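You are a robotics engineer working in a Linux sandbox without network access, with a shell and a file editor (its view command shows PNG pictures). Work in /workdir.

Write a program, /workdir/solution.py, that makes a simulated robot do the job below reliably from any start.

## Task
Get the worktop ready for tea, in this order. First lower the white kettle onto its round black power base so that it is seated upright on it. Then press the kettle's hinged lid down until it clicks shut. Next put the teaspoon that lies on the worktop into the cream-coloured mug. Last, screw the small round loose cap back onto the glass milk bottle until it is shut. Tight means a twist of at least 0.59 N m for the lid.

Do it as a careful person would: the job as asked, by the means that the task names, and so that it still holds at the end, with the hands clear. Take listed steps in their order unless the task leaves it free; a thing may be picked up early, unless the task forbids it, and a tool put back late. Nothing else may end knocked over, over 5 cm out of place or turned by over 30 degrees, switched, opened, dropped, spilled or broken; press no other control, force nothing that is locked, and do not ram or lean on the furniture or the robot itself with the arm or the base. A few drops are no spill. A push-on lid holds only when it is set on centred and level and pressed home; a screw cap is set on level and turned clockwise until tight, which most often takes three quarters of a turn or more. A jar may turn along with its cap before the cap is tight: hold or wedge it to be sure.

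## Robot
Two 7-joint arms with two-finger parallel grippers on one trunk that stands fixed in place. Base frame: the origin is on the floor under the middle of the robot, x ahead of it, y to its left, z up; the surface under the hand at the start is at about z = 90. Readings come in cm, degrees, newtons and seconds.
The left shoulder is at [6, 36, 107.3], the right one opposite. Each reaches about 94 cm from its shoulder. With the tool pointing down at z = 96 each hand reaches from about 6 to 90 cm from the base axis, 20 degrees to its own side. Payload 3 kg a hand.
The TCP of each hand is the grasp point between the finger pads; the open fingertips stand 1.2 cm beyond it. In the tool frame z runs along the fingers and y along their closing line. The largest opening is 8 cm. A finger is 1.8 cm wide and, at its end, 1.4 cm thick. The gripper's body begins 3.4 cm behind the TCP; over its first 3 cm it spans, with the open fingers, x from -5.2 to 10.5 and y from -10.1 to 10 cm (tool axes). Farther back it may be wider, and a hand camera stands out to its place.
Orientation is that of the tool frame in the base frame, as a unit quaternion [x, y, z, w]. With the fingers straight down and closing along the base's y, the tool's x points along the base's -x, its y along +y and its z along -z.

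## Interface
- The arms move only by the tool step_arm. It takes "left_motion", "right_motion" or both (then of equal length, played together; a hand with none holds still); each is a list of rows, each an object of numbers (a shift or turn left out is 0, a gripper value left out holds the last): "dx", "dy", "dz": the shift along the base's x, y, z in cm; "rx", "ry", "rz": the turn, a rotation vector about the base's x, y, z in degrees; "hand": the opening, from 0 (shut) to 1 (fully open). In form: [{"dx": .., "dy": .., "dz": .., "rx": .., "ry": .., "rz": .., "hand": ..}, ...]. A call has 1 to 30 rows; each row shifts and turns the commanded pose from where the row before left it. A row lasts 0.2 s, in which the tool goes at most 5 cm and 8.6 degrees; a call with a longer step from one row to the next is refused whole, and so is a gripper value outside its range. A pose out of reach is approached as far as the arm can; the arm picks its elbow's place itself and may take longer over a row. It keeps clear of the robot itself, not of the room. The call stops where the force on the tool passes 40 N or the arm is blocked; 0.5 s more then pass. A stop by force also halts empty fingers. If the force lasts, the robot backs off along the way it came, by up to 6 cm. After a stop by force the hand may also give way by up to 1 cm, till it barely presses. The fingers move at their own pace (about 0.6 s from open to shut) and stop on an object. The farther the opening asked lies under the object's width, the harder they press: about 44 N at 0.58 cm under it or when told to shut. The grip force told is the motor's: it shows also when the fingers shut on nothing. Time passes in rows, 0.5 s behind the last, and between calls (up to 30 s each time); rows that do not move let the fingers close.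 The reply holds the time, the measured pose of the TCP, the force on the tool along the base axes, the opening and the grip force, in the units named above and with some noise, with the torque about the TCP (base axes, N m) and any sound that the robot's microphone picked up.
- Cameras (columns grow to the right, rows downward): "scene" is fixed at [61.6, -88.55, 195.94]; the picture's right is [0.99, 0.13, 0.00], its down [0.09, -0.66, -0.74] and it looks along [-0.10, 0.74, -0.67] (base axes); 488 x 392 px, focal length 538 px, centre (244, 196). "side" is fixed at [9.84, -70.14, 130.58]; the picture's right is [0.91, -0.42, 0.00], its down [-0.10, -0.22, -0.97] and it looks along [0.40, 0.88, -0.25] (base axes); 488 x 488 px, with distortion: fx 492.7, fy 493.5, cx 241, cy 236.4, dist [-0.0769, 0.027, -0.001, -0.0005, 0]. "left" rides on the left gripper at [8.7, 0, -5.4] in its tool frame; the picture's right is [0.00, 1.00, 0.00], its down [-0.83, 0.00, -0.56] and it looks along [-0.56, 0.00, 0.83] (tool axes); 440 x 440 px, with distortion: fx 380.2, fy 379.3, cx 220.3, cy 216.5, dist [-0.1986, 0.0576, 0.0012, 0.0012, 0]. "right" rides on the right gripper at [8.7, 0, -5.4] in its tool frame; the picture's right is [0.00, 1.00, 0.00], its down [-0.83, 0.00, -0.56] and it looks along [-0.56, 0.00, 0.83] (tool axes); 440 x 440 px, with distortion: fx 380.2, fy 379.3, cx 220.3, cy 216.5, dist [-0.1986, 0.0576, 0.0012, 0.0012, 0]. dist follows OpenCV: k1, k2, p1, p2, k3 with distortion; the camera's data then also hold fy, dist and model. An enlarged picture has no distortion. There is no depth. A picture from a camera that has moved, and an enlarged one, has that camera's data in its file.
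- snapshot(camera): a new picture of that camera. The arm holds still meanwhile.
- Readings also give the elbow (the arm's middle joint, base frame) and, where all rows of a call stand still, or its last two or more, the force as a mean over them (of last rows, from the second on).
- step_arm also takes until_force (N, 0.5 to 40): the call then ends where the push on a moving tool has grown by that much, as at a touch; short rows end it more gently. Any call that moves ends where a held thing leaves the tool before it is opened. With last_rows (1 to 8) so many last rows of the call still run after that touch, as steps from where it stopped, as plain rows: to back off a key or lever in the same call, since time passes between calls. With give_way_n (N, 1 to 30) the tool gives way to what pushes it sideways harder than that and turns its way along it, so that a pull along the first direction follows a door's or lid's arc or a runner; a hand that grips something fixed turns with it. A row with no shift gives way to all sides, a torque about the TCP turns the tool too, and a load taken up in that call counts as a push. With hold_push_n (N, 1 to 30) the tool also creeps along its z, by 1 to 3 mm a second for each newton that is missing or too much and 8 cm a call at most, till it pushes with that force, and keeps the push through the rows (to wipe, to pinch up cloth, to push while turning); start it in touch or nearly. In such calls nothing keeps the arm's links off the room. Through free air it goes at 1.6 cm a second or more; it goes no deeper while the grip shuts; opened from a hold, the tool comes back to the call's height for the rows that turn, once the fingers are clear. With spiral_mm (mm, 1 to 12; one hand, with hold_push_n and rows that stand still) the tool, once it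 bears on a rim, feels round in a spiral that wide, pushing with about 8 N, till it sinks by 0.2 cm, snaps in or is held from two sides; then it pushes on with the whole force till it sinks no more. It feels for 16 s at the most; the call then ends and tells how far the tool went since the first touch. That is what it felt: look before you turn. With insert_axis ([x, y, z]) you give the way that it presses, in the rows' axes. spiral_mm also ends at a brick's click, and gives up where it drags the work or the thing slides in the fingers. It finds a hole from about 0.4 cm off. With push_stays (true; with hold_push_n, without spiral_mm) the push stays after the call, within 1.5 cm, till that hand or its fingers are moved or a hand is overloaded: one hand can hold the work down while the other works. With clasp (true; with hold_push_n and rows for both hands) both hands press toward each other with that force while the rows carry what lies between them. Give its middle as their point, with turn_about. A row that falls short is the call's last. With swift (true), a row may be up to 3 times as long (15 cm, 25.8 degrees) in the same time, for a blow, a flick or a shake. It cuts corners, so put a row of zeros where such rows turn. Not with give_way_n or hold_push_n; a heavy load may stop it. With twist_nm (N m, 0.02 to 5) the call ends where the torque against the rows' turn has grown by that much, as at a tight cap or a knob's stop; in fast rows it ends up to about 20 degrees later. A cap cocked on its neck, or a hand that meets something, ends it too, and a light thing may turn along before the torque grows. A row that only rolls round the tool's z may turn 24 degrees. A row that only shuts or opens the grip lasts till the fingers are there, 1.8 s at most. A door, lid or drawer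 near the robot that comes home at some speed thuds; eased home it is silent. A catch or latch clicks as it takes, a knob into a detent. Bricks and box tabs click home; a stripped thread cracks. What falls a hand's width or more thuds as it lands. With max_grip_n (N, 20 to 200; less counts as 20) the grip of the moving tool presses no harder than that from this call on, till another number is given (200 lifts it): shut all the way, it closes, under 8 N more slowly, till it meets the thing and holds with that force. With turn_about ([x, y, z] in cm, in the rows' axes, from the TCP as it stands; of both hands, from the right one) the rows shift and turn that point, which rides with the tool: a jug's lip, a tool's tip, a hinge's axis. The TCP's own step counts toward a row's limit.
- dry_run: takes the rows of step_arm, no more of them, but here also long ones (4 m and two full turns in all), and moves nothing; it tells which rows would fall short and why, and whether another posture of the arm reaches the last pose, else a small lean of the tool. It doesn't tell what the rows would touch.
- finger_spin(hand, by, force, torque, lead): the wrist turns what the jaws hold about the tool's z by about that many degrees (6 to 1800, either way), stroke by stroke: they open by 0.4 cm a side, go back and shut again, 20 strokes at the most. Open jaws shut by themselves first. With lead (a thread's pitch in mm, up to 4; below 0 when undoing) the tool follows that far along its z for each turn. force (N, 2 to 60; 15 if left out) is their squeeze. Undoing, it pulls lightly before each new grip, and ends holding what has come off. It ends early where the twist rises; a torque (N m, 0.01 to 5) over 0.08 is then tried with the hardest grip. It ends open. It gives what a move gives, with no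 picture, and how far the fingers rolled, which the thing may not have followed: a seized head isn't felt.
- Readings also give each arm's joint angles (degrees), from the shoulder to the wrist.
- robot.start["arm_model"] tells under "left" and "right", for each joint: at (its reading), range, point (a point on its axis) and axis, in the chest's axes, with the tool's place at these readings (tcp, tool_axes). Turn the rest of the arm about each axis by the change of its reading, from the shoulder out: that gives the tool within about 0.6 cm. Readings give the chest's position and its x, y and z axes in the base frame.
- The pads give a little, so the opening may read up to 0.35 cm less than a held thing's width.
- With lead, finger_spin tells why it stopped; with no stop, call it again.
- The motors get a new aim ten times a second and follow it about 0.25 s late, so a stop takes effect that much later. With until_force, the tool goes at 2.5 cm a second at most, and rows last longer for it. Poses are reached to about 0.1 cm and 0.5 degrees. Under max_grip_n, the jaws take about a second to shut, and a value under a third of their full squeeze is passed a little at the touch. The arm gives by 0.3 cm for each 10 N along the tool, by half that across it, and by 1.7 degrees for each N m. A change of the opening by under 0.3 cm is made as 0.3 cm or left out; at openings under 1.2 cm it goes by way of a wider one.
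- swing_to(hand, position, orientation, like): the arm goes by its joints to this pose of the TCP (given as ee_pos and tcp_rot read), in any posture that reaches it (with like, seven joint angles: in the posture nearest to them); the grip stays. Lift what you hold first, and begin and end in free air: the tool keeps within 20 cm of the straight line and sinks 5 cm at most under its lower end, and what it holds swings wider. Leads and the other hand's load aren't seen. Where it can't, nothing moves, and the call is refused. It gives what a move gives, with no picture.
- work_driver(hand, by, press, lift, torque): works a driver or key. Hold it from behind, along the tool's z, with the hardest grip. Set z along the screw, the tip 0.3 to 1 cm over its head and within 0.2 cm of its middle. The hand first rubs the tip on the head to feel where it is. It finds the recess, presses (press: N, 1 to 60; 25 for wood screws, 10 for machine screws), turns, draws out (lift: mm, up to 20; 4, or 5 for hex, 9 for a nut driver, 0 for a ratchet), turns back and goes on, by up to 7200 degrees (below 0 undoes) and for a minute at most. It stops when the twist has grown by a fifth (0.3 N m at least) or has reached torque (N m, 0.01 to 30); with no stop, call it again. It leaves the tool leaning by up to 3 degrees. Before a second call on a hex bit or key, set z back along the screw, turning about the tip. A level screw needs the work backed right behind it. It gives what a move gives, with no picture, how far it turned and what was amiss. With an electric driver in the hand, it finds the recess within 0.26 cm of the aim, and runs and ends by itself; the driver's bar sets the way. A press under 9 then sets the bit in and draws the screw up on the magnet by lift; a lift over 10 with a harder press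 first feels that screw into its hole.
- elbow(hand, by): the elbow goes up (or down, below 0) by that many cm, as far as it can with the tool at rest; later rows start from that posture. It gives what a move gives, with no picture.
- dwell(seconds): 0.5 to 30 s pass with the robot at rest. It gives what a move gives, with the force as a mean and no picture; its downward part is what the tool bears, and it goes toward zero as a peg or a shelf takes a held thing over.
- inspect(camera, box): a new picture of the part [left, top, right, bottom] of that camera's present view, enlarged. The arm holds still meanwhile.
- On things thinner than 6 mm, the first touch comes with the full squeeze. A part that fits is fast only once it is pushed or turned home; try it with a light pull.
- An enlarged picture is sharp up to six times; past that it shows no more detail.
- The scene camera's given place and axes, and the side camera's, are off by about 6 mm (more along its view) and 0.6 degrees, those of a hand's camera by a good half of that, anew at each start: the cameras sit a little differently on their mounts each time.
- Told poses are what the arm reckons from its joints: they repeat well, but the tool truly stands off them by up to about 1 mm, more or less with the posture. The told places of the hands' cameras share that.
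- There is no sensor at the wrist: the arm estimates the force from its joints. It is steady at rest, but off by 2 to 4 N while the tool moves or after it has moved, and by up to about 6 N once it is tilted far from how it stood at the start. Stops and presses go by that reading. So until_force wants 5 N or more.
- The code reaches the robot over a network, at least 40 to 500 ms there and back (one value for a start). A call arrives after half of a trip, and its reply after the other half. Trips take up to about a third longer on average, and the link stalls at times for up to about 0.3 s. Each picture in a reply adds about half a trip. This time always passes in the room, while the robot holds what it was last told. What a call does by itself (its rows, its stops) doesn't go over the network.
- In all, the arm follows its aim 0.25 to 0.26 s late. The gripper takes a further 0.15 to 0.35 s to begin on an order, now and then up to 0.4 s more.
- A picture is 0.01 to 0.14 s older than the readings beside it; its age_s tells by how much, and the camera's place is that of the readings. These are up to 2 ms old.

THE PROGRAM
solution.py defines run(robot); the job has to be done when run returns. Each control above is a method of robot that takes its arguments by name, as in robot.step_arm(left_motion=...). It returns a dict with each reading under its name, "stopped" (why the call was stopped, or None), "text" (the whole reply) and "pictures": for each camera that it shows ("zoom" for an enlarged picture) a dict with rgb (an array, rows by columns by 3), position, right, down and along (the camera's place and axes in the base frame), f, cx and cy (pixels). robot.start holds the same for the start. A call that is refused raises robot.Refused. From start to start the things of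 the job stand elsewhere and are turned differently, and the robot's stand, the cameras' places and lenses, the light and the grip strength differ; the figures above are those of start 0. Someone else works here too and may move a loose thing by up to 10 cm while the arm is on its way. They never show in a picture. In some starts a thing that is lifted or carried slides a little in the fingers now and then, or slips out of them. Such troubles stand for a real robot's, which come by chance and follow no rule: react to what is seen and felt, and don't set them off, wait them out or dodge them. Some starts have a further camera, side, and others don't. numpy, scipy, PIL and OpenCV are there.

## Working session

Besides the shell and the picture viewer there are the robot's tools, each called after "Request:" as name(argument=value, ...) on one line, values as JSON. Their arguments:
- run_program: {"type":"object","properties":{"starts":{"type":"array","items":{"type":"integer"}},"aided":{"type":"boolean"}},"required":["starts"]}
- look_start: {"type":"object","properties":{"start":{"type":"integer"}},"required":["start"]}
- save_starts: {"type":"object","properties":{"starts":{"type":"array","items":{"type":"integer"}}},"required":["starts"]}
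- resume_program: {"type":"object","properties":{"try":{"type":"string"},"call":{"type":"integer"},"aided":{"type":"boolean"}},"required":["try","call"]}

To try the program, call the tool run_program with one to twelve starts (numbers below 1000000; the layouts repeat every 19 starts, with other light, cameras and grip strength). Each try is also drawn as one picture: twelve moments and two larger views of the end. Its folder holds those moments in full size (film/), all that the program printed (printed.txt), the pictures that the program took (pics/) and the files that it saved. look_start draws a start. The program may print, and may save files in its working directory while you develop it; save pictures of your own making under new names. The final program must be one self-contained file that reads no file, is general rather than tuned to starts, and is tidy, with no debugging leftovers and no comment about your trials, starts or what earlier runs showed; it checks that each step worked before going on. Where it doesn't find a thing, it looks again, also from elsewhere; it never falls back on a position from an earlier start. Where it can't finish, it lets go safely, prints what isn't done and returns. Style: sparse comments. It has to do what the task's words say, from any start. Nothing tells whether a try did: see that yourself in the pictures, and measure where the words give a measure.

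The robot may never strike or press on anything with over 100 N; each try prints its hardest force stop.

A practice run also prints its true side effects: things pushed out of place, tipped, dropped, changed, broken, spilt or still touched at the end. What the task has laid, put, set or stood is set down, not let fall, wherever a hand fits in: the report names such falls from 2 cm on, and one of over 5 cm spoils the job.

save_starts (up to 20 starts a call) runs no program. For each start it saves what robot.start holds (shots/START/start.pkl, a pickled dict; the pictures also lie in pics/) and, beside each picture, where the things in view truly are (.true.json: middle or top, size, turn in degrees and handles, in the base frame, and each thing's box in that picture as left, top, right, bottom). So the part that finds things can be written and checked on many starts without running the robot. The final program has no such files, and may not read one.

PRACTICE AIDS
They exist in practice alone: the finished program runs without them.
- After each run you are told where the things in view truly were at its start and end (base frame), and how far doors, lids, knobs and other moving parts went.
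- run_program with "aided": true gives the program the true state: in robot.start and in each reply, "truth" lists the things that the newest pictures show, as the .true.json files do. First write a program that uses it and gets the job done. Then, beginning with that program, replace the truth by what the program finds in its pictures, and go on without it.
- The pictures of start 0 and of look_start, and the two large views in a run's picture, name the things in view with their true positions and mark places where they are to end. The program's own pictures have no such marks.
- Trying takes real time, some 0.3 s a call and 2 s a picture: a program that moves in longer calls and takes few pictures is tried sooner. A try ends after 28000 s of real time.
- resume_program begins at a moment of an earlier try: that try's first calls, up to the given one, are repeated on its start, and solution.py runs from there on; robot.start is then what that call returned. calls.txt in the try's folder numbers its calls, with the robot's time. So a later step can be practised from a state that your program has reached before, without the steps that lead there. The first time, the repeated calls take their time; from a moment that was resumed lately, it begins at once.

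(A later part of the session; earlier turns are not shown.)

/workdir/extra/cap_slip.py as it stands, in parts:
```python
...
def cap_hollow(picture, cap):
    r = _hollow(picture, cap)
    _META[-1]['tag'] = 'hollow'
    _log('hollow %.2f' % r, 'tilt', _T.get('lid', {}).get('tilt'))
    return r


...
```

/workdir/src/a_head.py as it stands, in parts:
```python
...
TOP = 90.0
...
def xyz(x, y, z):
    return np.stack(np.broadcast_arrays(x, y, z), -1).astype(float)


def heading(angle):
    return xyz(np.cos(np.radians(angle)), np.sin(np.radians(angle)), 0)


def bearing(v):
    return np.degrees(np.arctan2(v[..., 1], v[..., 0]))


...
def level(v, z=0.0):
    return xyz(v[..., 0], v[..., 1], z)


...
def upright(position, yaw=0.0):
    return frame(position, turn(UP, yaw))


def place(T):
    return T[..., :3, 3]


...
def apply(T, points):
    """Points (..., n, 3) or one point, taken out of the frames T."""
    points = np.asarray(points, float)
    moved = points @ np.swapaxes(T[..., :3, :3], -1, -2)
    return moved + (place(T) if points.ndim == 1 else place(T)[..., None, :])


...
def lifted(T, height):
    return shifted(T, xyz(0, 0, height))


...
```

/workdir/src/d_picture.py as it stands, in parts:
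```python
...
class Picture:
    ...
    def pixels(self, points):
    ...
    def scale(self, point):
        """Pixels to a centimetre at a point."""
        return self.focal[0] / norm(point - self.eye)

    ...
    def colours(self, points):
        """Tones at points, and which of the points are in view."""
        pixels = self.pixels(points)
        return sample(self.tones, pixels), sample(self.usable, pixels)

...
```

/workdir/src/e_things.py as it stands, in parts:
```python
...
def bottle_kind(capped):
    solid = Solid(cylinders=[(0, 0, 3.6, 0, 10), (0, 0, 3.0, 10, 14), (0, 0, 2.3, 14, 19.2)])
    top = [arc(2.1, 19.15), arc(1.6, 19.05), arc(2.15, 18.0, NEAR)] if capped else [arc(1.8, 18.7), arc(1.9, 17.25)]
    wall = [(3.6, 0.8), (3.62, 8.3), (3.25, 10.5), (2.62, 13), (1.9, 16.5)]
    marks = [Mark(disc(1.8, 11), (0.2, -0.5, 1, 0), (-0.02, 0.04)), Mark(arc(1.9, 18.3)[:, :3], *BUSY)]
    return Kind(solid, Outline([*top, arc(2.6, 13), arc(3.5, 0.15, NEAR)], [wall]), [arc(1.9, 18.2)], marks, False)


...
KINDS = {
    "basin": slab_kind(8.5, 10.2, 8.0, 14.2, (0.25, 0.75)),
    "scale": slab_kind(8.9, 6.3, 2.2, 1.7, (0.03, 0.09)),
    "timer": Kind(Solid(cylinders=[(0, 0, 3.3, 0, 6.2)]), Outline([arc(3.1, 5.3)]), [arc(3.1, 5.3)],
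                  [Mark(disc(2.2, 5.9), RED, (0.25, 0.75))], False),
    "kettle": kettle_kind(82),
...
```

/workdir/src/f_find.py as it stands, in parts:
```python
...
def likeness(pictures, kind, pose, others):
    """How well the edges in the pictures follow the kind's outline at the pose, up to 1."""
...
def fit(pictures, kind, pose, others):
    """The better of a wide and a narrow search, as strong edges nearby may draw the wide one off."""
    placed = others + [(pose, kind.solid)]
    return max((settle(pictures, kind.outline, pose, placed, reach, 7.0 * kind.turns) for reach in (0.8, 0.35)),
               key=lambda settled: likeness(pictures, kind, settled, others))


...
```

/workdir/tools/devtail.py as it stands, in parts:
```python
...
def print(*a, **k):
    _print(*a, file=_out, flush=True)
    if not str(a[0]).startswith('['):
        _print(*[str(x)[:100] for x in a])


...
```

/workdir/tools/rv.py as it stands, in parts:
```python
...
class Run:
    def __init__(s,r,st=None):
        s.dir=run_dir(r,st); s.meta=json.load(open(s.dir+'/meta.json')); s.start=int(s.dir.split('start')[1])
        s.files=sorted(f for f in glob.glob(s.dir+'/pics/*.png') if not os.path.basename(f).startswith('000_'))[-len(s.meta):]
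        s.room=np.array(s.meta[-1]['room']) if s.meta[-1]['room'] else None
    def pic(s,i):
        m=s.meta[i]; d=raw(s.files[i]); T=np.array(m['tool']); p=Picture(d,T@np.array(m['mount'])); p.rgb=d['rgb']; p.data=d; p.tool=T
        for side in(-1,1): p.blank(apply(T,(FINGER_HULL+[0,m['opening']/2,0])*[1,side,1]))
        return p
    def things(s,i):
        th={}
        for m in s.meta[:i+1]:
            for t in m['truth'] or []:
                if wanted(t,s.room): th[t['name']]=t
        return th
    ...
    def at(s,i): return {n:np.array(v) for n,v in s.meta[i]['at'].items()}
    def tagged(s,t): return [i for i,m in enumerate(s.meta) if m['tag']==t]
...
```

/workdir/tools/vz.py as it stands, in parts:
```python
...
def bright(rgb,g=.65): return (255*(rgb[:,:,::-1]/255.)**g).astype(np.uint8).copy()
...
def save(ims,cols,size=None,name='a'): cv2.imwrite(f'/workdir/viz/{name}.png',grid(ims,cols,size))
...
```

```bash
cd /workdir; cat tools/lg.sh; W=200 tools/lg.sh 50 108 'find |surveyed|legs|sides|twists' | sed -n '1,200p' | awk '/cap_bottle/{f=1} f' | head -120
```

```text
#!/bin/bash
# lg.sh run start [extra exclusion regex]
f=$(ls -d /workdir/runs/$(printf %03d $1)_start$2)/log.txt
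grep -vE "reach |find (basin|scale|timer)|truth: moved mug|^[a-z_]+: ${3:+|$3}" $f | sed -E 's/; the commanded.*heard/ heard/; s/  +/ /g' | cut -c1-${W:-200}
[250.6 #127 p31] ===== cap_bottle
[301.2 #156 p38] carry bottle left from [82.86 0.47 90. ] yaw [-0. -0.] to [49.83 0.22 90. ] entry [0. 0.] lifts [1 1 1 1 1 1 1 1 1 1 1 1] open 7.0
[338.4 #161 p39] confirm bottle 0.54 err [ 0.11 -0.03 0. ] yaw 0.0 tilt 0
[342.6 #164 p40] confirm bottle 0.52 err [ 0.09 -0.01 0. ] yaw 0.0 tilt 0
[347.2 #166 p40] grip left 4.32 40.4 [ 82.84 0.53 106.03]
[363.2 #175 p40] set_down left -0.01 [-1.5, -3.1, -3.0] [0.03, -0.14, 0.04] 4.32
[375.7 #184 p41] confirm bottle 0.55 err [ 0.2 -0.03 0. ] yaw 0.0 tilt 0
[379.6 #187 p42] confirm bottle 0.49 err [ 0.15 -0.05 0. ] yaw 0.0 tilt 0
[384.2 #189 p42] grip left 7.01 40.9 [49.3 0.23 96.37]
[391.8 #194 p43] confirm cap 0.49 err [ 0.11 -0.1 0. ] yaw 0.0 tilt 0
[398.3 #196 p43] set_down right -0.09 [0.1, 0.4, 2.8] [-0.1, 0.13, 0.21] 6.46
[401.2 #198 p43] grip right 4.22 41.0 [ 60.14 -17.09 91.33]
[402.2 #200 p44] hollow -0.09 tilt 0
[402.2 #200 p44] hollow -0.02 tilt 0
[409.2 #202 p44] DROP from [ 57.94 -11.45 105.1 ] width 4.22
[411.0 #203 p44] step_arm stopped: heard: thud
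[418.7 #208 p44] TROUBLE dropped on purpose
[418.7 #208 p44] ===== cap_bottle
[503.0 #249 p52] confirm bottle 0.49 err [ 0.07 -0.04 0. ] yaw 0.0 tilt 0
[507.1 #252 p53] confirm bottle 0.47 err [ 0.07 -0.01 0. ] yaw 0.0 tilt 0
[511.2 #254 p53] grip left 7.01 41.1 [49.03 0.2 96.93]
[519.2 #260 p54] confirm cap 0.43 err [ 0.1 -0.24 0. ] yaw 0.0 tilt 180
[525.9 #262 p54] set_down right -0.11 [-1.3, 0.5, 2.0] [-0.09, -0.22, 0.16] 6.53
[528.7 #264 p54] grip right 4.25 41.4 [60.91 -8.98 91.34]
[529.8 #266 p55] hollow 0.41 tilt 180
[529.8 #266 p55] hollow 0.54 tilt 180
[543.8 #270 p55] step_arm stopped: stopped in row 18 (right hand): the force on the tool changed by as much as was asked heard: None
[577.6 #287 p56] confirm cap 0.43 err [ 0.03 -0.19 0. ] yaw 0.0 tilt 180
[584.2 #289 p56] set_down right -0.11 [-0.7, 0.5, 2.8] [-0.01, -0.06, 0.18] 6.46
[587.0 #291 p56] grip right 4.22 40.4 [60.76 -8.92 91.33]
[611.1 #300 p56] grip left 4.27 41.1 [ 77. 6.95 112.3 ]
[633.4 #311 p56] set_down left -0.12 [0.4, -1.7, 0.9] [0.09, 0.01, 0.04] 4.22
[639.6 #313 p56] TROUBLE the cap lies upside down
[639.6 #313 p56] ===== cap_bottle
[697.4 #345 p64] confirm bottle 0.59 err [-0. -0.03 0. ] yaw 0.0 tilt 0
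[701.4 #348 p65] confirm bottle 0.55 err [-0. -0.03 0. ] yaw 0.0 tilt 0
[705.5 #350 p65] grip left 7.03 41.1 [49.18 0.45 97.09]
[712.9 #355 p66] confirm cap 0.45 err [ 0.05 -0.13 0. ] yaw -0.0 tilt 0
[719.4 #357 p66] set_down right -0.10 [1.7, 1.4, 2.6] [-0.18, 0.23, 0.15] 6.46
[722.3 #359 p66] grip right 4.25 40.7 [ 52.79 -21.58 91.36]
[723.3 #361 p67] hollow -0.14 tilt 0
[723.3 #361 p67] hollow -0.08 tilt 0
[730.1 #363 p67] DROP from [ 53.54 -15.29 104.05] width 4.25
[731.9 #364 p67] step_arm stopped: heard: thud
[739.8 #369 p67] TROUBLE dropped on purpose
[739.8 #369 p67] ===== cap_bottle
[840.8 #435 p84] confirm bottle 0.46 err [0.07 0.13 0. ] yaw 0.0 tilt 0
[845.5 #438 p85] confirm bottle 0.42 err [0.07 0.09 0. ] yaw 0.0 tilt 0
[849.6 #440 p85] grip right 7.1 41.1 [49.26 0.88 97.39]
[854.9 #444 p86] confirm bottle 0.40 err [ 0.02 -0.01 0. ] yaw 0.0 tilt 0
[857.5 #447 p87] confirm bottle 0.39 err [ 0.02 -0.01 0. ] yaw 0.0 tilt 0
[862.2 #449 p87] grip left 3.72 41.3 [ 49.75 0.72 109.33]
[870.1 #453 p87] TROUBLE the left hand does not hold the bottle
[870.1 #453 p87] ===== cap_bottle
[973.8 #523 p104] confirm bottle 0.49 err [-0.03 0.01 0. ] yaw 0.0 tilt 0
[977.7 #526 p105] confirm bottle 0.59 err [-0. -0.02 0. ] yaw 0.0 tilt 0
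[981.9 #528 p105] grip right 7.13 41.0 [49.13 0.56 96.78]
[987.1 #532 p106] confirm bottle 0.32 err [-0. -0.02 0. ] yaw 0.0 tilt 0
[989.6 #535 p107] confirm bottle 0.32 err [-0.02 -0.01 0. ] yaw 0.0 tilt 0
[993.9 #537 p107] grip left 3.72 40.9 [ 49.6 0.64 109.47]
[1001.5 #541 p107] TROUBLE the left hand does not hold the bottle
[1001.5 #541 p107] ===== cap_bottle
[1095.7 #605 p124] confirm bottle 0.39 err [0.23 0.07 0. ] yaw 0.0 tilt 0
[1099.8 #608 p125] confirm bottle 0.37 err [0.26 0.03 0. ] yaw 0.0 tilt 0
[1103.9 #610 p125] grip right 7.03 40.9 [49.44 0.82 97.13]
[1109.2 #614 p126] confirm bottle 0.36 err [-0.01 -0.09 0. ] yaw 0.0 tilt 0
[1111.8 #617 p127] confirm bottle 0.40 err [-0.14 -0.07 0. ] yaw 0.0 tilt 0
[1116.0 #619 p127] grip left 3.7 40.9 [ 49.54 0.71 109.42]
[1124.1 #623 p127] TROUBLE the left hand does not hold the bottle
[1124.1 #623 p127] ===== cap_bottle
[1224.4 #687 p144] confirm bottle 0.39 err [0.18 0.09 0. ] yaw 0.0 tilt 0
[1228.4 #690 p145] confirm bottle 0.41 err [0.2 0.09 0. ] yaw 0.0 tilt 0
[1232.7 #692 p145] grip right 6.98 40.8 [49.33 0.88 96.66]
[1238.1 #696 p146] confirm bottle 0.35 err [0.03 0.02 0. ] yaw 0.0 tilt 0
[1240.7 #699 p147] confirm bottle 0.36 err [0.03 0.02 0. ] yaw 0.0 tilt 0
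[1245.3 #701 p147] grip left 3.79 41.4 [ 49.74 0.88 109.38]
[1253.6 #705 p147] TROUBLE the left hand does not hold the bottle
[1253.6 #705 p147] ===== cap_bottle
[1353.1 #766 p163] swing_to stopped: stopped (right hand): the force on the tool passed its limit at 51 N (the readings are from after the stop); t heard: None
[1353.1 #766 p163] TROUBLE the right arm left its way: stopped (right hand): the force on the tool passed its limit at 51 N (the readings are from after the stop); the commanded pose is now the measur
[1353.1 #766 p163] ===== cap_bottle
[1425.0 #803 p171] confirm bottle 0.46 err [-0.02 0.07 0. ] yaw 0.0 tilt 0
[1429.1 #806 p172] confirm bottle 0.45 err [-0. 0.05 0. ] yaw 0.0 tilt 0
[1434.1 #808 p172] grip right 6.91 40.8 [49.3 1.23 96.99]
[1442.4 #813 p173] confirm cap 0.46 err [-0.05 -0.01 0. ] yaw 0.0 tilt 180
[1448.9 #815 p173] set_down left -0.11 [-0.1, -0.2, 1.1] [-0.15, 0.05, -0.18] 6.48
[1451.2 #817 p173] grip left 4.25 41.1 [ 52.78 -17.64 91.34]
[1452.3 #819 p174] hollow 0.23 tilt 180
[1452.3 #819 p174] hollow 0.23 tilt 180
[1459.8 #822 p174] DROP from [ 53.02 -9.48 108.1 ] width 4.25
[1461.6 #823 p174] step_arm stopped: heard: thud
[1470.2 #828 p174] TROUBLE dropped on purpose
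[1470.2 #828 p174] ===== cap_bottle
[1526.2 #861 p181] carry bottle left from [49.59 1.16 90. ] yaw [-0. -0.] to [48.25 6.87 90. ] entry [0. 0.] lifts [1 1 1 1 1 1 1 1 1 1 1 1] open 7.0
[1555.9 #866 p182] confirm bottle 0.47 err [0.11 0.08 0. ] yaw 0.0 tilt 0
[1559.9 #869 p183] confirm bottle 0.51 err [0.11 0.03 0. ] yaw 0.0 tilt 0
[1564.0 #871 p183] grip left 4.32 41.3 [ 49.81 0.92 106. ]
[1570.8 #875 p183] set_down left -0.03 [-2.2, -1.4, -2.3] [-0.12, -0.13, -0.39] 4.32
[1582.0 #883 p184] confirm bottle 0.50 err [0.02 0.03 0. ] yaw 0.0 tilt 0
[1586.0 #886 p185] confirm bottle 0.47 err [-0. 0.01 0. ] yaw 0.0 tilt 0
[1590.5 #888 p185] grip left 7.03 40.8 [47.75 6.88 96.14]
[1598.7 #893 p186] confirm cap 0.32 err [-0.06 -0.05 0. ] yaw 0.0 tilt 180
[1605.3 #895 p186] set_down right -0.11 [-0.8, 0.6, 1.7] [-0.15, -0.18, 0.06] 6.5
[1608.9 #897 p186] grip right 4.27 41.6 [51.66 -9.27 91.34]
[1609.9 #899 p187] hollow 0.28 tilt 180
[1609.9 #899 p187] hollow 0.38 tilt 180
[1619.1 #902 p187] step_arm stopped: stopped in row 16 (right hand): the held thing left the tool heard: None
[1643.9 #917 p188] confirm cap 0.41 err [-0.1 -0.04 0. ] yaw 0.0 tilt 180
[1650.4 #919 p188] set_down right -0.09 [-0.2, 0.3, 1.9] [-0.06, -0.29, 0.09] 6.48
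[1653.2 #921 p188] grip right 4.27 41.4 [51.56 -9.53 91.35]
[1676.7 #930 p188] grip left 4.22 41.0 [ 66.95 -8.1 106.01]
[1695.4 #938 p188] set_down left 0.18 [-0.1, -0.1, 1.7] [0.0, -0.03, -0.24] 4.2
[1701.3 #940 p188] TROUBLE the cap lies upside down
[1701.3 #940 p188] ===== cap_bottle
[1772.5 #976 p196] confirm bottle 0.45 err [0.31 0.15 0. ] yaw 0.0 tilt 0
[1777.2 #979 p197] confirm bottle 0.41 err [0.29 0.12 0. ] yaw 0.0 tilt 0
[1781.3 #981 p197] grip right 6.89 40.6 [47.96 7.02 96.97]
[1787.2 #985 p198] confirm cap 0.56 err [-0.01 -0.05 0. ] yaw -0.0 tilt 0
[1793.9 #987 p198] set_down left -0.12 [1.1, -1.1, 0.7] [0.13, 0.12, -0.24] 6.5
[1796.7 #989 p198] grip left 4.2 40.8 [ 53.17 -16.05 91.31]
```

```bash
cd /workdir; grep -h "hollow" runs/050_*/log.txt | awk '{printf "%s/%s ", $(NF-2), $NF} NR%2==0{print ""}' | sort | tr '\n' ';'; echo; grep -n "find cap\|moved lid\|swing_to\|TROUBLE\|truth: moved" runs/050_start108/log.txt | sed -n '8,48p' | cut -c1-190; sed -n '762,768p' runs/050_start108/calls.txt | cut -c1-260
```

```text
-0.01/0 0.12/0 ;-0.07/0 0.02/0 ;-0.09/0 -0.02/0 ;-0.09/0 0.14/0 ;-0.10/0 0.08/0 ;-0.13/0 0.04/0 ;-0.14/0 -0.08/0 ;-0.15/0 0.06/0 ;-0.16/0 0.06/0 ;-0.22/0 0.05/0 ;0.05/1 0.11/1 ;0.23/180 0.23/180 ;0.28/180 0.38/180 ;0.41/180 0.54/180 ;0.53/179 0.53/179 ;0.61/180 0.33/180 ;
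122:[418.7 #208 p44] TROUBLE dropped on purpose
137:[449.4 #230 p49] find cap 0.46 err [-0.07 -0.18  0.  ] yaw 0.0 tilt 180
140:[471.6 #237 p50] find cap 0.59 err [ 0.08 -0.11  0.  ] yaw 0.0 tilt 180
164:[639.6 #313 p56] TROUBLE the cap lies upside down
179:[660.7 #330 p61] find cap 0.74 err [ 0.14 -0.31  0.  ] yaw -0.0 tilt 0
182:[676.7 #335 p62] find cap 0.65 err [ 0.04 -0.1   0.  ] yaw -0.0 tilt 0
197:[739.8 #369 p67] TROUBLE dropped on purpose
212:[768.5 #392 p72] find cap 0.10 err [-10.74  51.92   0.4 ] yaw -0.0 tilt 90 XXX
218:[793.6 #407 p77] find cap 0.10 err [-10.9   51.57   0.4 ] yaw -0.0 tilt 90 XXX
224:[814.5 #423 p82] find cap 0.09 err [-10.82  51.73   0.4 ] yaw -0.0 tilt 90 XXX
236:[870.1 #453 p87] TROUBLE the left hand does not hold the bottle
251:[896.0 #473 p92] find cap 0.08 err [-10.4   52.46   0.4 ] yaw -0.0 tilt 90 XXX
257:[925.8 #492 p97] find cap 0.07 err [-10.04  52.34   0.4 ] yaw -0.0 tilt 90 XXX
263:[942.9 #508 p102] find cap 0.05 err [-9.97 52.41  0.4 ] yaw -0.0 tilt 90 XXX
275:[1001.5 #541 p107] TROUBLE the left hand does not hold the bottle
290:[1026.2 #561 p112] find cap 0.09 err [-9.92 52.17  0.4 ] yaw -0.0 tilt 90 XXX
296:[1050.8 #576 p117] find cap 0.07 err [-10.26  51.66   0.4 ] yaw -0.0 tilt 90 XXX
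302:[1068.8 #591 p122] find cap 0.06 err [-10.29  51.7    0.4 ] yaw -0.0 tilt 90 XXX
314:[1124.1 #623 p127] TROUBLE the left hand does not hold the bottle
329:[1153.7 #644 p132] find cap 0.02 err [-11.    10.13   0.4 ] yaw -0.0 tilt 90 XXX
335:[1177.2 #659 p137] find cap 0.06 err [-10.52  51.61   0.4 ] yaw -0.0 tilt 90 XXX
341:[1194.6 #674 p142] find cap 0.05 err [-10.65  51.7    0.4 ] yaw -0.0 tilt 90 XXX
353:[1253.6 #705 p147] TROUBLE the left hand does not hold the bottle
368:[1281.8 #725 p152] find cap 0.14 err [-10.6   51.27   0.4 ] yaw -0.0 tilt 90 XXX
374:[1308.4 #740 p157] find cap 0.10 err [-10.59  51.64   0.4 ] yaw -0.0 tilt 90 XXX
380:[1326.3 #755 p162] find cap 0.07 err [-10.63  52.21   0.4 ] yaw -0.0 tilt 90 XXX
384:[1353.1 #766 p163]     swing_to stopped: stopped (right hand): the force on the tool passed its limit at 51 N (the readings are from after the stop); t heard: None
385:[1353.1 #766 p163] TROUBLE the right arm left its way: stopped (right hand): the force on the tool passed its limit at 51 N (the readings are from after the stop); the commanded pose is 
400:[1380.4 #786 p168] find cap 0.43 err [ 0.38 -0.23  0.  ] yaw 0.0 tilt 180
403:[1400.5 #792 p169] find cap 0.60 err [ 0.06 -0.07  0.  ] yaw 0.0 tilt 180
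418:[1470.2 #828 p174] TROUBLE dropped on purpose
433:[1496.5 #849 p179] find cap 0.46 err [0.18 0.02 0.  ] yaw 0.0 tilt 180
436:[1516.6 #855 p180] find cap 0.67 err [-0.07 -0.03  0.  ] yaw 0.0 tilt 180
467:[1701.3 #940 p188] TROUBLE the cap lies upside down
482:[1724.9 #957 p193] find cap 0.65 err [ 0.02 -0.04  0.  ] yaw -0.0 tilt 0
485:[1743.2 #963 p194] find cap 0.69 err [ 0.02 -0.11  0.  ] yaw -0.0 tilt 0
530:[1931.9 #1067 p208] TROUBLE the bottle slid in the fingers
555:[2021.2 #1115 p216] TROUBLE the bottle slid in the fingers
582:[2104.1 #1164 p225] TROUBLE the bottle is not back in its place
762 1341.3 s swing_to
763 1347.2 s step_arm
764 1349.7 s swing_to
765 1351.9 s swing_to
766 1353.1 s swing_to
767 1354.2 s swing_to
768 1355.8 s swing_to
```

```bash
cd /workdir; cat > exp/hollow.py <<'E'
import sys; sys.path.insert(0,'/workdir/tools')
from rv import *
H=[];B=[]
for d in sorted(glob.glob('runs/0[2-5][0-9]_*')):
    if not os.path.exists(d+'/meta.json') or not os.path.isdir(d+'/pics') or d[5:8] in('048',): continue
    try: r=Run(int(d[5:8]),int(d.split('start')[1]))
    except Exception: continue
    if len(r.files)!=len(r.meta): continue
    for i in r.tagged('confirm cap'):
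        if i+1>=len(r.meta) or not 4<r.meta[i+1]['opening']<4.5 or r.meta[i+1]['tag']=='capheld': continue
        p,q=r.pic(i),r.pic(i+1); pose=fit([p],KINDS['cap'],r.at(i)['cap'],[]); pose=fit([q],KINDS['cap'],pose,[])
        t=r.things(i).get('lid'); H.append((t.get('tilt',0)>90 if t else 0,cap_hollow(p,pose),cap_hollow(q,pose)))
    held=r.tagged('capheld')
    for i in r.tagged('locate bottle'):
        if 'bottle' not in r.at(i) or d[5:8]=='050': continue
        capped=bool(held) and i>held[-1]; p=r.pic(i); pose=r.at(i)['bottle']
        l=[likeness([p],k,fit([p],k,pose,[]),[]) for k in(bottle_kind(False),bottle_kind(True))]
        pose=fit([p],bottle_kind(False),pose,[])
        c=max(likeness([p],KINDS['cap'],fit([p],KINDS['cap'],lifted(pose,z),[]),[]) for z in(18,18.4))
        B.append((capped,*l,l[1]-l[0],c))
for R in(np.array(H),np.array(B)):
    R=np.c_[R,R[:,1]+R[:,2]]
    for f in (0,1):
        x=R[R[:,0]==f][:,1:]; print(f,len(x),np.percentile(x,[0,10,50,90,100],axis=0).T.round(2).tolist())
E
OMP_NUM_THREADS=1 python3 exp/hollow.py; W=200 tools/lg.sh 50 111 'find |surveyed|legs|sides|twists|confirm' | tail -32;  W=200 tools/lg.sh 50 114 'find |surveyed|legs|sides|twists' | grep -B12 -A3 "no way"
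```

```text
0 48 [[-0.23, -0.21, -0.11, 0.03, 0.28], [-0.17, -0.06, 0.05, 0.16, 0.26], [-0.29, -0.19, -0.04, 0.14, 0.26]]
1 5 [[0.07, 0.11, 0.22, 0.65, 0.67], [-0.09, -0.06, 0.16, 0.41, 0.46], [-0.02, 0.05, 0.38, 1.06, 1.14]]
0 110 [[-0.07, 0.39, 0.45, 0.52, 0.61], [-0.08, 0.39, 0.47, 0.55, 0.58], [-0.09, -0.06, 0.02, 0.07, 0.09], [-0.08, 0.31, 0.49, 0.57, 0.65], [-0.14, 0.78, 0.93, 1.06, 1.18]]
1 3 [[0.45, 0.45, 0.45, 0.49, 0.49], [0.47, 0.47, 0.49, 0.54, 0.55], [-0.02, -0.01, 0.04, 0.09, 0.1], [0.47, 0.48, 0.51, 0.58, 0.6], [0.94, 0.95, 0.96, 0.99, 1.0]]
[695.2 #356 p63] set_down left -0.13 [-1.1, 0.8, 2.5] [-0.07, -0.12, 0.02] 6.51
[697.7 #358 p63] grip left 4.25 37.0 [ 39.77 -23.06 91.31]
[698.7 #360 p64] hollow 0.53 tilt 179
[698.7 #360 p64] hollow 0.53 tilt 179
[712.9 #364 p64] step_arm stopped: stopped in row 18 (left hand): the force on the tool changed by as much as was asked heard: None
[749.2 #380 p65] set_down left -0.08 [-2.1, 1.7, 2.1] [-0.14, -0.24, -0.05] 6.55
[751.6 #382 p65] grip left 4.25 36.9 [ 39.95 -22.82 91.38]
[775.1 #391 p65] grip right 4.25 36.7 [ 55.98 -19.27 104.5 ]
[793.8 #399 p65] set_down right 0.09 [-0.5, -1.5, -1.3] [0.24, -0.03, 0.0] 4.25
[800.0 #401 p65] TROUBLE the cap lies upside down
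[800.0 #401 p65] ===== cap_bottle
[844.7 #427 p72] carry bottle left from [39.23 15.68 90. ] yaw [-0. -0.] to [ 50.26 -13.06 90. ] entry [0. 0.] lifts [1 1 1 1 4 4 4 4 1 1 1 1] open 7.0
[860.8 #429 p72] TROUBLE swing_to was refused: it found no way there; nothing moved
[860.8 #429 p72] ===== cap_bottle
[938.1 #462 p79] TROUBLE swing_to was refused: it found no way there; nothing moved
[938.1 #462 p79] ===== cap_bottle
[1022.5 #500 p88] grip right 7.14 36.7 [38.69 15.57 95.95]
[1036.6 #507 p89] set_down left -0.12 [-0.4, 2.3, 2.6] [-0.16, -0.19, -0.03] 6.47
[1039.0 #509 p89] grip left 4.25 37.5 [ 51.99 -27.3 91.36]
[1040.1 #511 p90] hollow -0.01 tilt 0
[1040.1 #511 p90] hollow 0.12 tilt 0
[1050.7 #516 p91] cap_is_held [ 0.54 0.42 0.33 0.27 0.24 0.09 0.04 -0.01 -0.06] err [-0.09 -0.04 -0.05] yaw -0.0 tilt 0
[1056.3 #518 p91] set_down left -0.17 [-1.8, 0.9, 2.9] [0.0, -0.22, -0.1] 4.21
[1093.1 #540 p91] grip left 4.25 37.1 [ 39.18 15.64 109. ]
[1100.4 #546 p91] screwed 0.85 sweep 260 [ 39.23 15.68 109. ]
[1102.0 #547 p91] let go [0.04, -0.04, -0.09] [-1.2, 1.0, 1.3]
[1108.6 #550 p91] ===== return_bottle
[1149.4 #576 p97] carry bottle left from [39.12 15.76 90. ] yaw [-0. -0.] to [65.89 -8.73 90. ] entry [0. 0.] lifts [1 1 1 1 1 1 1 1 1 1 1 1] open 7.0
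[1164.5 #585 p99] grip left 4.37 37.2 [ 39.28 15.65 105.99]
[1182.6 #595 p99] set_down left 0.03 [2.0, 1.1, -5.3] [-0.05, 0.13, 0.03] 4.37
[1194.5 #603 p100] ===== stand_clear
[1197.5 #604 p100] end; cpu 264
[606.2 #308 p53] hollow 0.33 tilt 180
[620.8 #312 p53] step_arm stopped: stopped in row 18 (left hand): the force on the tool changed by as much as was asked heard: None
[643.1 #324 p54] confirm cap 0.56 err [-0.06 0.28 0. ] yaw 0.0 tilt 180
[650.0 #326 p54] set_down left -0.10 [-0.2, 1.5, 1.5] [-0.26, -0.06, 0.21] 6.53
[653.0 #328 p54] grip left 4.22 51.0 [ 49.17 -13.38 91.36]
[673.9 #335 p54] grip right 4.22 51.2 [ 47.56 -23.12 116.34]
[695.0 #345 p54] set_down right 0.00 [-1.4, -0.5, 2.7] [0.11, -0.23, 0.0] 4.22
[701.2 #347 p54] TROUBLE the cap lies upside down
[701.2 #347 p54] ===== cap_bottle
[768.2 #383 p62] confirm bottle 0.48 err [ 0.01 -0.17 0. ] yaw -0.0 tilt 0
[772.3 #386 p63] confirm bottle 0.44 err [ 0.01 -0.24 0. ] yaw -0.0 tilt 0
[776.6 #388 p63] grip left 6.94 50.7 [ 42.1 -27.9 97.34]
[780.7 #390 p63] TROUBLE there is no way to turn the cap
[780.7 #390 p63] ===== cap_bottle
[847.1 #424 p71] confirm bottle 0.45 err [ 0.17 -0.16 0. ] yaw -0.0 tilt 0
[851.2 #427 p72] confirm bottle 0.41 err [ 0.17 -0.15 0. ] yaw -0.0 tilt 0
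```

```bash
cd /workdir; grep -n -B3 -A1 "refused" runs/050_start111/log.txt | grep -v find | cut -c1-220; sed -n '425,431p' runs/050_start111/calls.txt; grep -c . /tmp/plan1.txt; grep "FAIL\|SHIFT" /tmp/plan1.txt | cut -c1-520
```

```text
213-[844.7 #427 p72] carry bottle left from [39.23 15.68 90.  ] yaw [-0. -0.] to [ 50.26 -13.06  90.  ] entry [0. 0.] lifts [1 1 1 1 4 4 4 4 1 1 1 1] open 7.0
214-[860.8 #429 p72] legs
215:[860.8 #429 p72] TROUBLE swing_to was refused: it found no way there; nothing moved
216:cap_bottle: swing_to was refused: it found no way there; nothing moved
217-[860.8 #429 p72] ===== cap_bottle
--
234-[908.5 #456 p78] reach left n 337 score 6.7 [  9. -30.   2. 106.  17. 120.  10.] off 0.2
236:[938.1 #462 p79] TROUBLE swing_to was refused: it found no way there; nothing moved
237:cap_bottle: swing_to was refused: it found no way there; nothing moved
238-[938.1 #462 p79] ===== cap_bottle
425 842.8 s dwell
426 842.9 s snapshot
427 844.7 s swing_to
428 860.8 s step_arm
429 863.1 s swing_to
430 865.1 s swing_to
431 866.2 s dwell
47
1008 ket(-57,-30,-6) bas(-10,-13,144) mug(-58,-65,68) bot(-39,-57,163) spo(-61,-77,96) room(110,57) | seat 0 turn 434 4.0 3.4 lift [1 1 1 1 1 1 1 1 1 1 1 1] seat 43 0.8 lift [1 1 1 1 1 1 1 4 4 4 4 4] 46s | reseat 341 lid 131 210 | spoon right 5.2 way 42/4 10s | SHIFT cap right 956 3.6 lift [1 1 1 1 1 1 1 1 1 1 1 1] cap left [13. 13. 13. 15. 11. 14. 15. 14.] ('left', 408, 'lift [1 1 1 1 1 1 1 1 1 1 1 1]') sweep 160 way 48/3 86s
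1012 ket(-57,-29,-50) bas(-17,-16,-152) mug(-61,-67,-129) bot(-38,-63,121) spo(-49,-73,-71) room(110,62) | seat 248 1.1 lift [1 1 1 1 1 1 4 4 4 4 4 4] 12s | reseat 661 lid 280 194 | SHIFT spoon right 589 -0.7 lift [4 4 4 4 4 1 1 1 1 1 1 1] spoon right 5.7 way 74/3 16s | SHIFT cap right 1267 2.6 lift [1 1 1 1 1 1 1 1 1 1 1 1] cap left [14. 14. 13. 13. 15. 14. 14. 14.] ('left', 413, 'lift [1 1 1 1 1 1 1 1 1 1 1 1]') sweep 260 way 75/2 56s
1023 ket(-56,-13,-91) bas(-12,-24,32) mug(-64,-55,108) bot(-34,-62,101) spo(-68,-63,-64) room(104,57) | seat 269 0.6 lift [1 1 1 1 1 1 4 4 4 4 4 4] 10s | reseat 707 lid 399 290 | SHIFT spoon right 908 3.8 lift [1 1 1 1 1 1 1 1 1 1 1 1] spoon right 5.4 way 74/3 28s | cap left [12. 10. 13.  9.  5.  9.  9.  9.] ('left', 392, 'lift [1 1 1 1 1 1 1 1 1 1 1 1]') sweep 260 way 63/3 26s
1027 ket(-60,-21,4) bas(-11,-10,129) mug(-67,-35,-177) bot(-38,-56,85) spo(-54,-64,-22) room(114,57) | seat 0 KETTLE FAIL list index out of range spoon right 5.3 way 76/3 10s | cap left [14. 15. 14. 15. 13. 13. 15. 12.] ('right', 224, 'lift [1 1 1 1 1 1 1 1 1 1 1 1]') sweep 160 way 18/3 31s
1033 ket(-56,-12,-135) bas(-16,-12,-142) mug(-58,-57,-165) bot(-42,-62,15) spo(-66,-58,-120) room(114,57) | seat 400 0.5 lift [1 1 1 1 1 1 1 4 4 4 4 4] 9s | reseat 695 lid 199 25 | SHIFT spoon right 1 -14.6 lift [11 11  8  8  8  8  8  8  8  8  8  8] spoon left 5.5 way 84/3 7s | cap left [11. 11. 12. 12.  7. 13.  9. 10.] ('left', 271, 'lift [1 1 1 1 1 1 1 1 1 1 1 1]') sweep 260 way 60/5 36s
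1040 ket(-57,-18,-114) bas(-22,-13,-61) mug(-55,-48,-148) bot(-33,-61,23) spo(-64,-52,-108) room(43,125) | seat 461 1.8 lift [1 1 1 1 1 1 4 4 4 4 4 4] 10s | reseat 1004 lid 555 386 | SHIFT spoon left 568 2.3 lift [1 1 1 1 1 1 1 1 1 1 1 1] spoon left 3.5 way 71/4 10s | cap right [13. 13.  9. 13. 12. 11. 13. 13.] ('left', 330, 'lift [1 1 1 1 1 1 1 1 1 1 1 1]') sweep 260 way 60/3 33s
1046 ket(-57,-19,169) bas(-20,-21,39) mug(-53,-55,58) bot(-40,-60,113) spo(-66,-59,-95) room(110,57) | seat 75 -0.5 lift [1 1 1 4 4 4 4 4 4 4 4 4] 10s | reseat 812 lid 393 161 | SHIFT spoon right 682 4.7 lift [1 1 1 1 1 1 1 1 1 1 1 1] spoon right 5.4 way 62/3 17s | cap left [10.  9. 14.  5.  9.  8. 13.  8.] ('right', 512, 'lift [1 1 1 1 1 1 1 1 1 1 1 1]') sweep 260 way 56/3 37s
1048 ket(-58,-33,9) bas(-25,-21,120) mug(-52,-65,103) bot(-40,-58,50) spo(-51,-86,99) room(114,57) | seat 0 turn 528 4.0 4.9 lift [1 1 1 1 1 1 1 1 1 1 1 1] seat 284 2.0 lift [1 1 1 1 1 1 4 4 4 4 4 4] 60s | reseat 398 lid 167 158 | SHIFT spoon right 813 2.5 lift [1 1 1 1 1 1 1 1 1 1 1 1] spoon right 5.4 way 71/4 11s | SHIFT cap right 1020 2.9 lift [1 1 1 1 1 1 1 1 1 1 1 1] cap left [15. 14. 13. 12.  9. 14. 13. 12.] ('left', 220, 'lift [1 1 1 1 1 1 1 1 1 1 1 1]') sweep 260 way 96/3 46s
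```

```bash
cd /workdir; cat > exp/hollow2.py <<'E'
import sys; sys.path.insert(0,'/workdir/tools')
from rv import *
ims=[[],[]]
for st in (108,111,114):
    r=Run(50,st)
    for i in r.tagged('hollow'):
        t=r.things(i)['lid']; c=np.array(t['centre']); p=r.pic(i); u=p.pixels(c); h=int(3.3*p.scale(c))
        im=cv2.getRectSubPix(bright(p.rgb),(2*h,2*h),tuple(map(float,u))); im=cv2.resize(im,(260,260),interpolation=cv2.INTER_CUBIC)
        cv2.putText(im,'%d t%d'%(st,t['tilt']),(4,16),0,0.5,(0,255,255),1); ims[t['tilt']>90].append(im)
save(ims[1][:5]+ims[0][::2][:5],5)
E
OMP_NUM_THREADS=1 python3 exp/hollow2.py
```

```text
(no output)
```

View /workdir/viz/a.png

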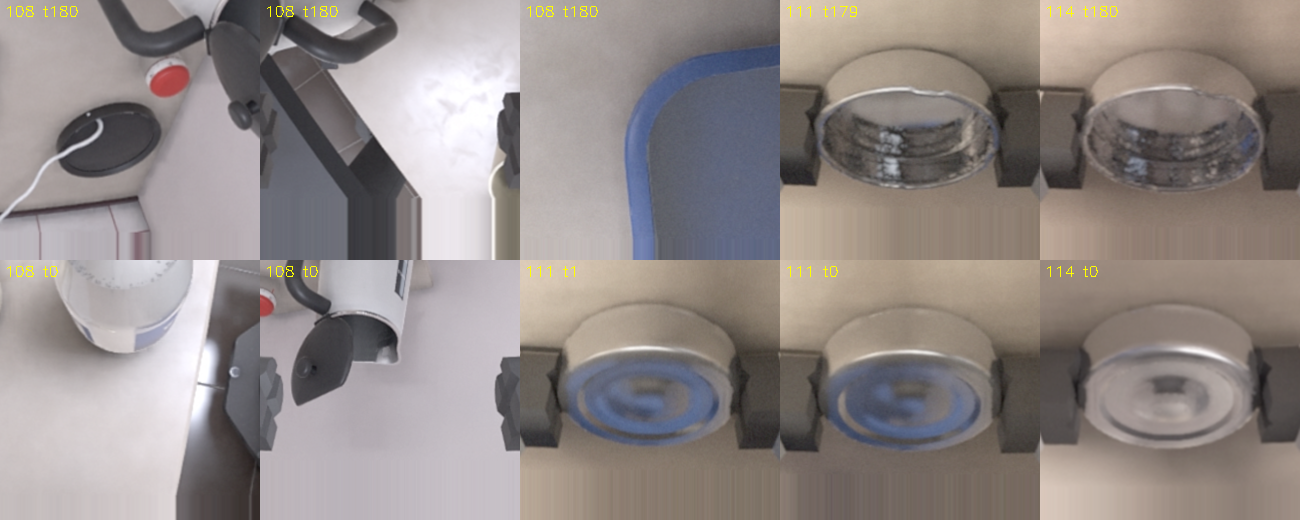

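```bash
cd /workdir; sed -i "s/s.files=sorted(f for f in glob.glob(s.dir+'\/pics\/\*.png') if not os.path.basename(f).startswith('000_'))/s.files=sorted((f for f in glob.glob(s.dir+'\/pics\/*.png') if not os.path.basename(f).startswith('000_')),key=lambda f:int(os.path.basename(f).split('_')[0]))/" tools/rv.py; cat > exp/hollow.py <<'E'
import sys; sys.path.insert(0,'/workdir/tools')
from rv import *
H=[]
def feats(p,cap):
    far=heading(bearing(apply(inv(cap),p.eye))+np.arange(130,231,3.0))
    w=p.colours(apply(cap,2.0*far+xyz(0,0,[[0.2],[0.4],[0.6],[0.8]])))[0]
    return w[...,3].mean(),np.abs(np.diff(w[...,0],axis=1)).mean()*10,np.abs(np.diff(w[...,0],2,axis=1)).mean()*10
for d in sorted(glob.glob('runs/0[2-9][0-9]_*')):
    if not os.path.exists(d+'/meta.json') or not os.path.isdir(d+'/pics') or d[5:8] in('048',): continue
    try: r=Run(int(d[5:8]),int(d.split('start')[1]))
    except Exception: continue
    if len(r.files)!=len(r.meta): continue
    for i in r.tagged('confirm cap'):
        if i+1>=len(r.meta) or not 4<r.meta[i+1]['opening']<4.5 or r.meta[i+1]['tag']=='capheld': continue
        p,q=r.pic(i),r.pic(i+1); pose=upright(level(place(q.tool),TOP)); pose=fit([q],KINDS['cap'],pose,[])
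        t=r.things(i).get('lid'); H.append((t.get('tilt',0)>90 if t else 0,cap_hollow(p,pose),cap_hollow(q,pose),*feats(q,pose),cap_hollow(p,pose)+cap_hollow(q,pose)))
R=np.array(H)
for f in (0,1):
    x=R[R[:,0]==f][:,1:]; print(f,len(x)); print(np.percentile(x,[0,10,50,90,100],axis=0).round(2))
E
OMP_NUM_THREADS=1 python3 exp/hollow.py
```

```text
0 48
[[-0.24 -0.18  0.32  0.18  0.19 -0.28]
 [-0.21 -0.07  0.39  0.23  0.23 -0.2 ]
 [-0.12  0.04  0.51  0.31  0.37 -0.06]
 [ 0.01  0.17  0.61  0.48  0.55  0.1 ]
 [ 0.06  0.28  0.75  0.69  0.76  0.3 ]]
1 5
[[0.21 0.22 0.79 1.01 1.43 0.44]
 [0.24 0.27 0.79 1.12 1.61 0.52]
 [0.39 0.37 0.8  1.33 1.98 0.87]
 [0.65 0.47 0.83 1.4  2.06 1.06]
 [0.68 0.47 0.84 1.41 2.11 1.14]]
```

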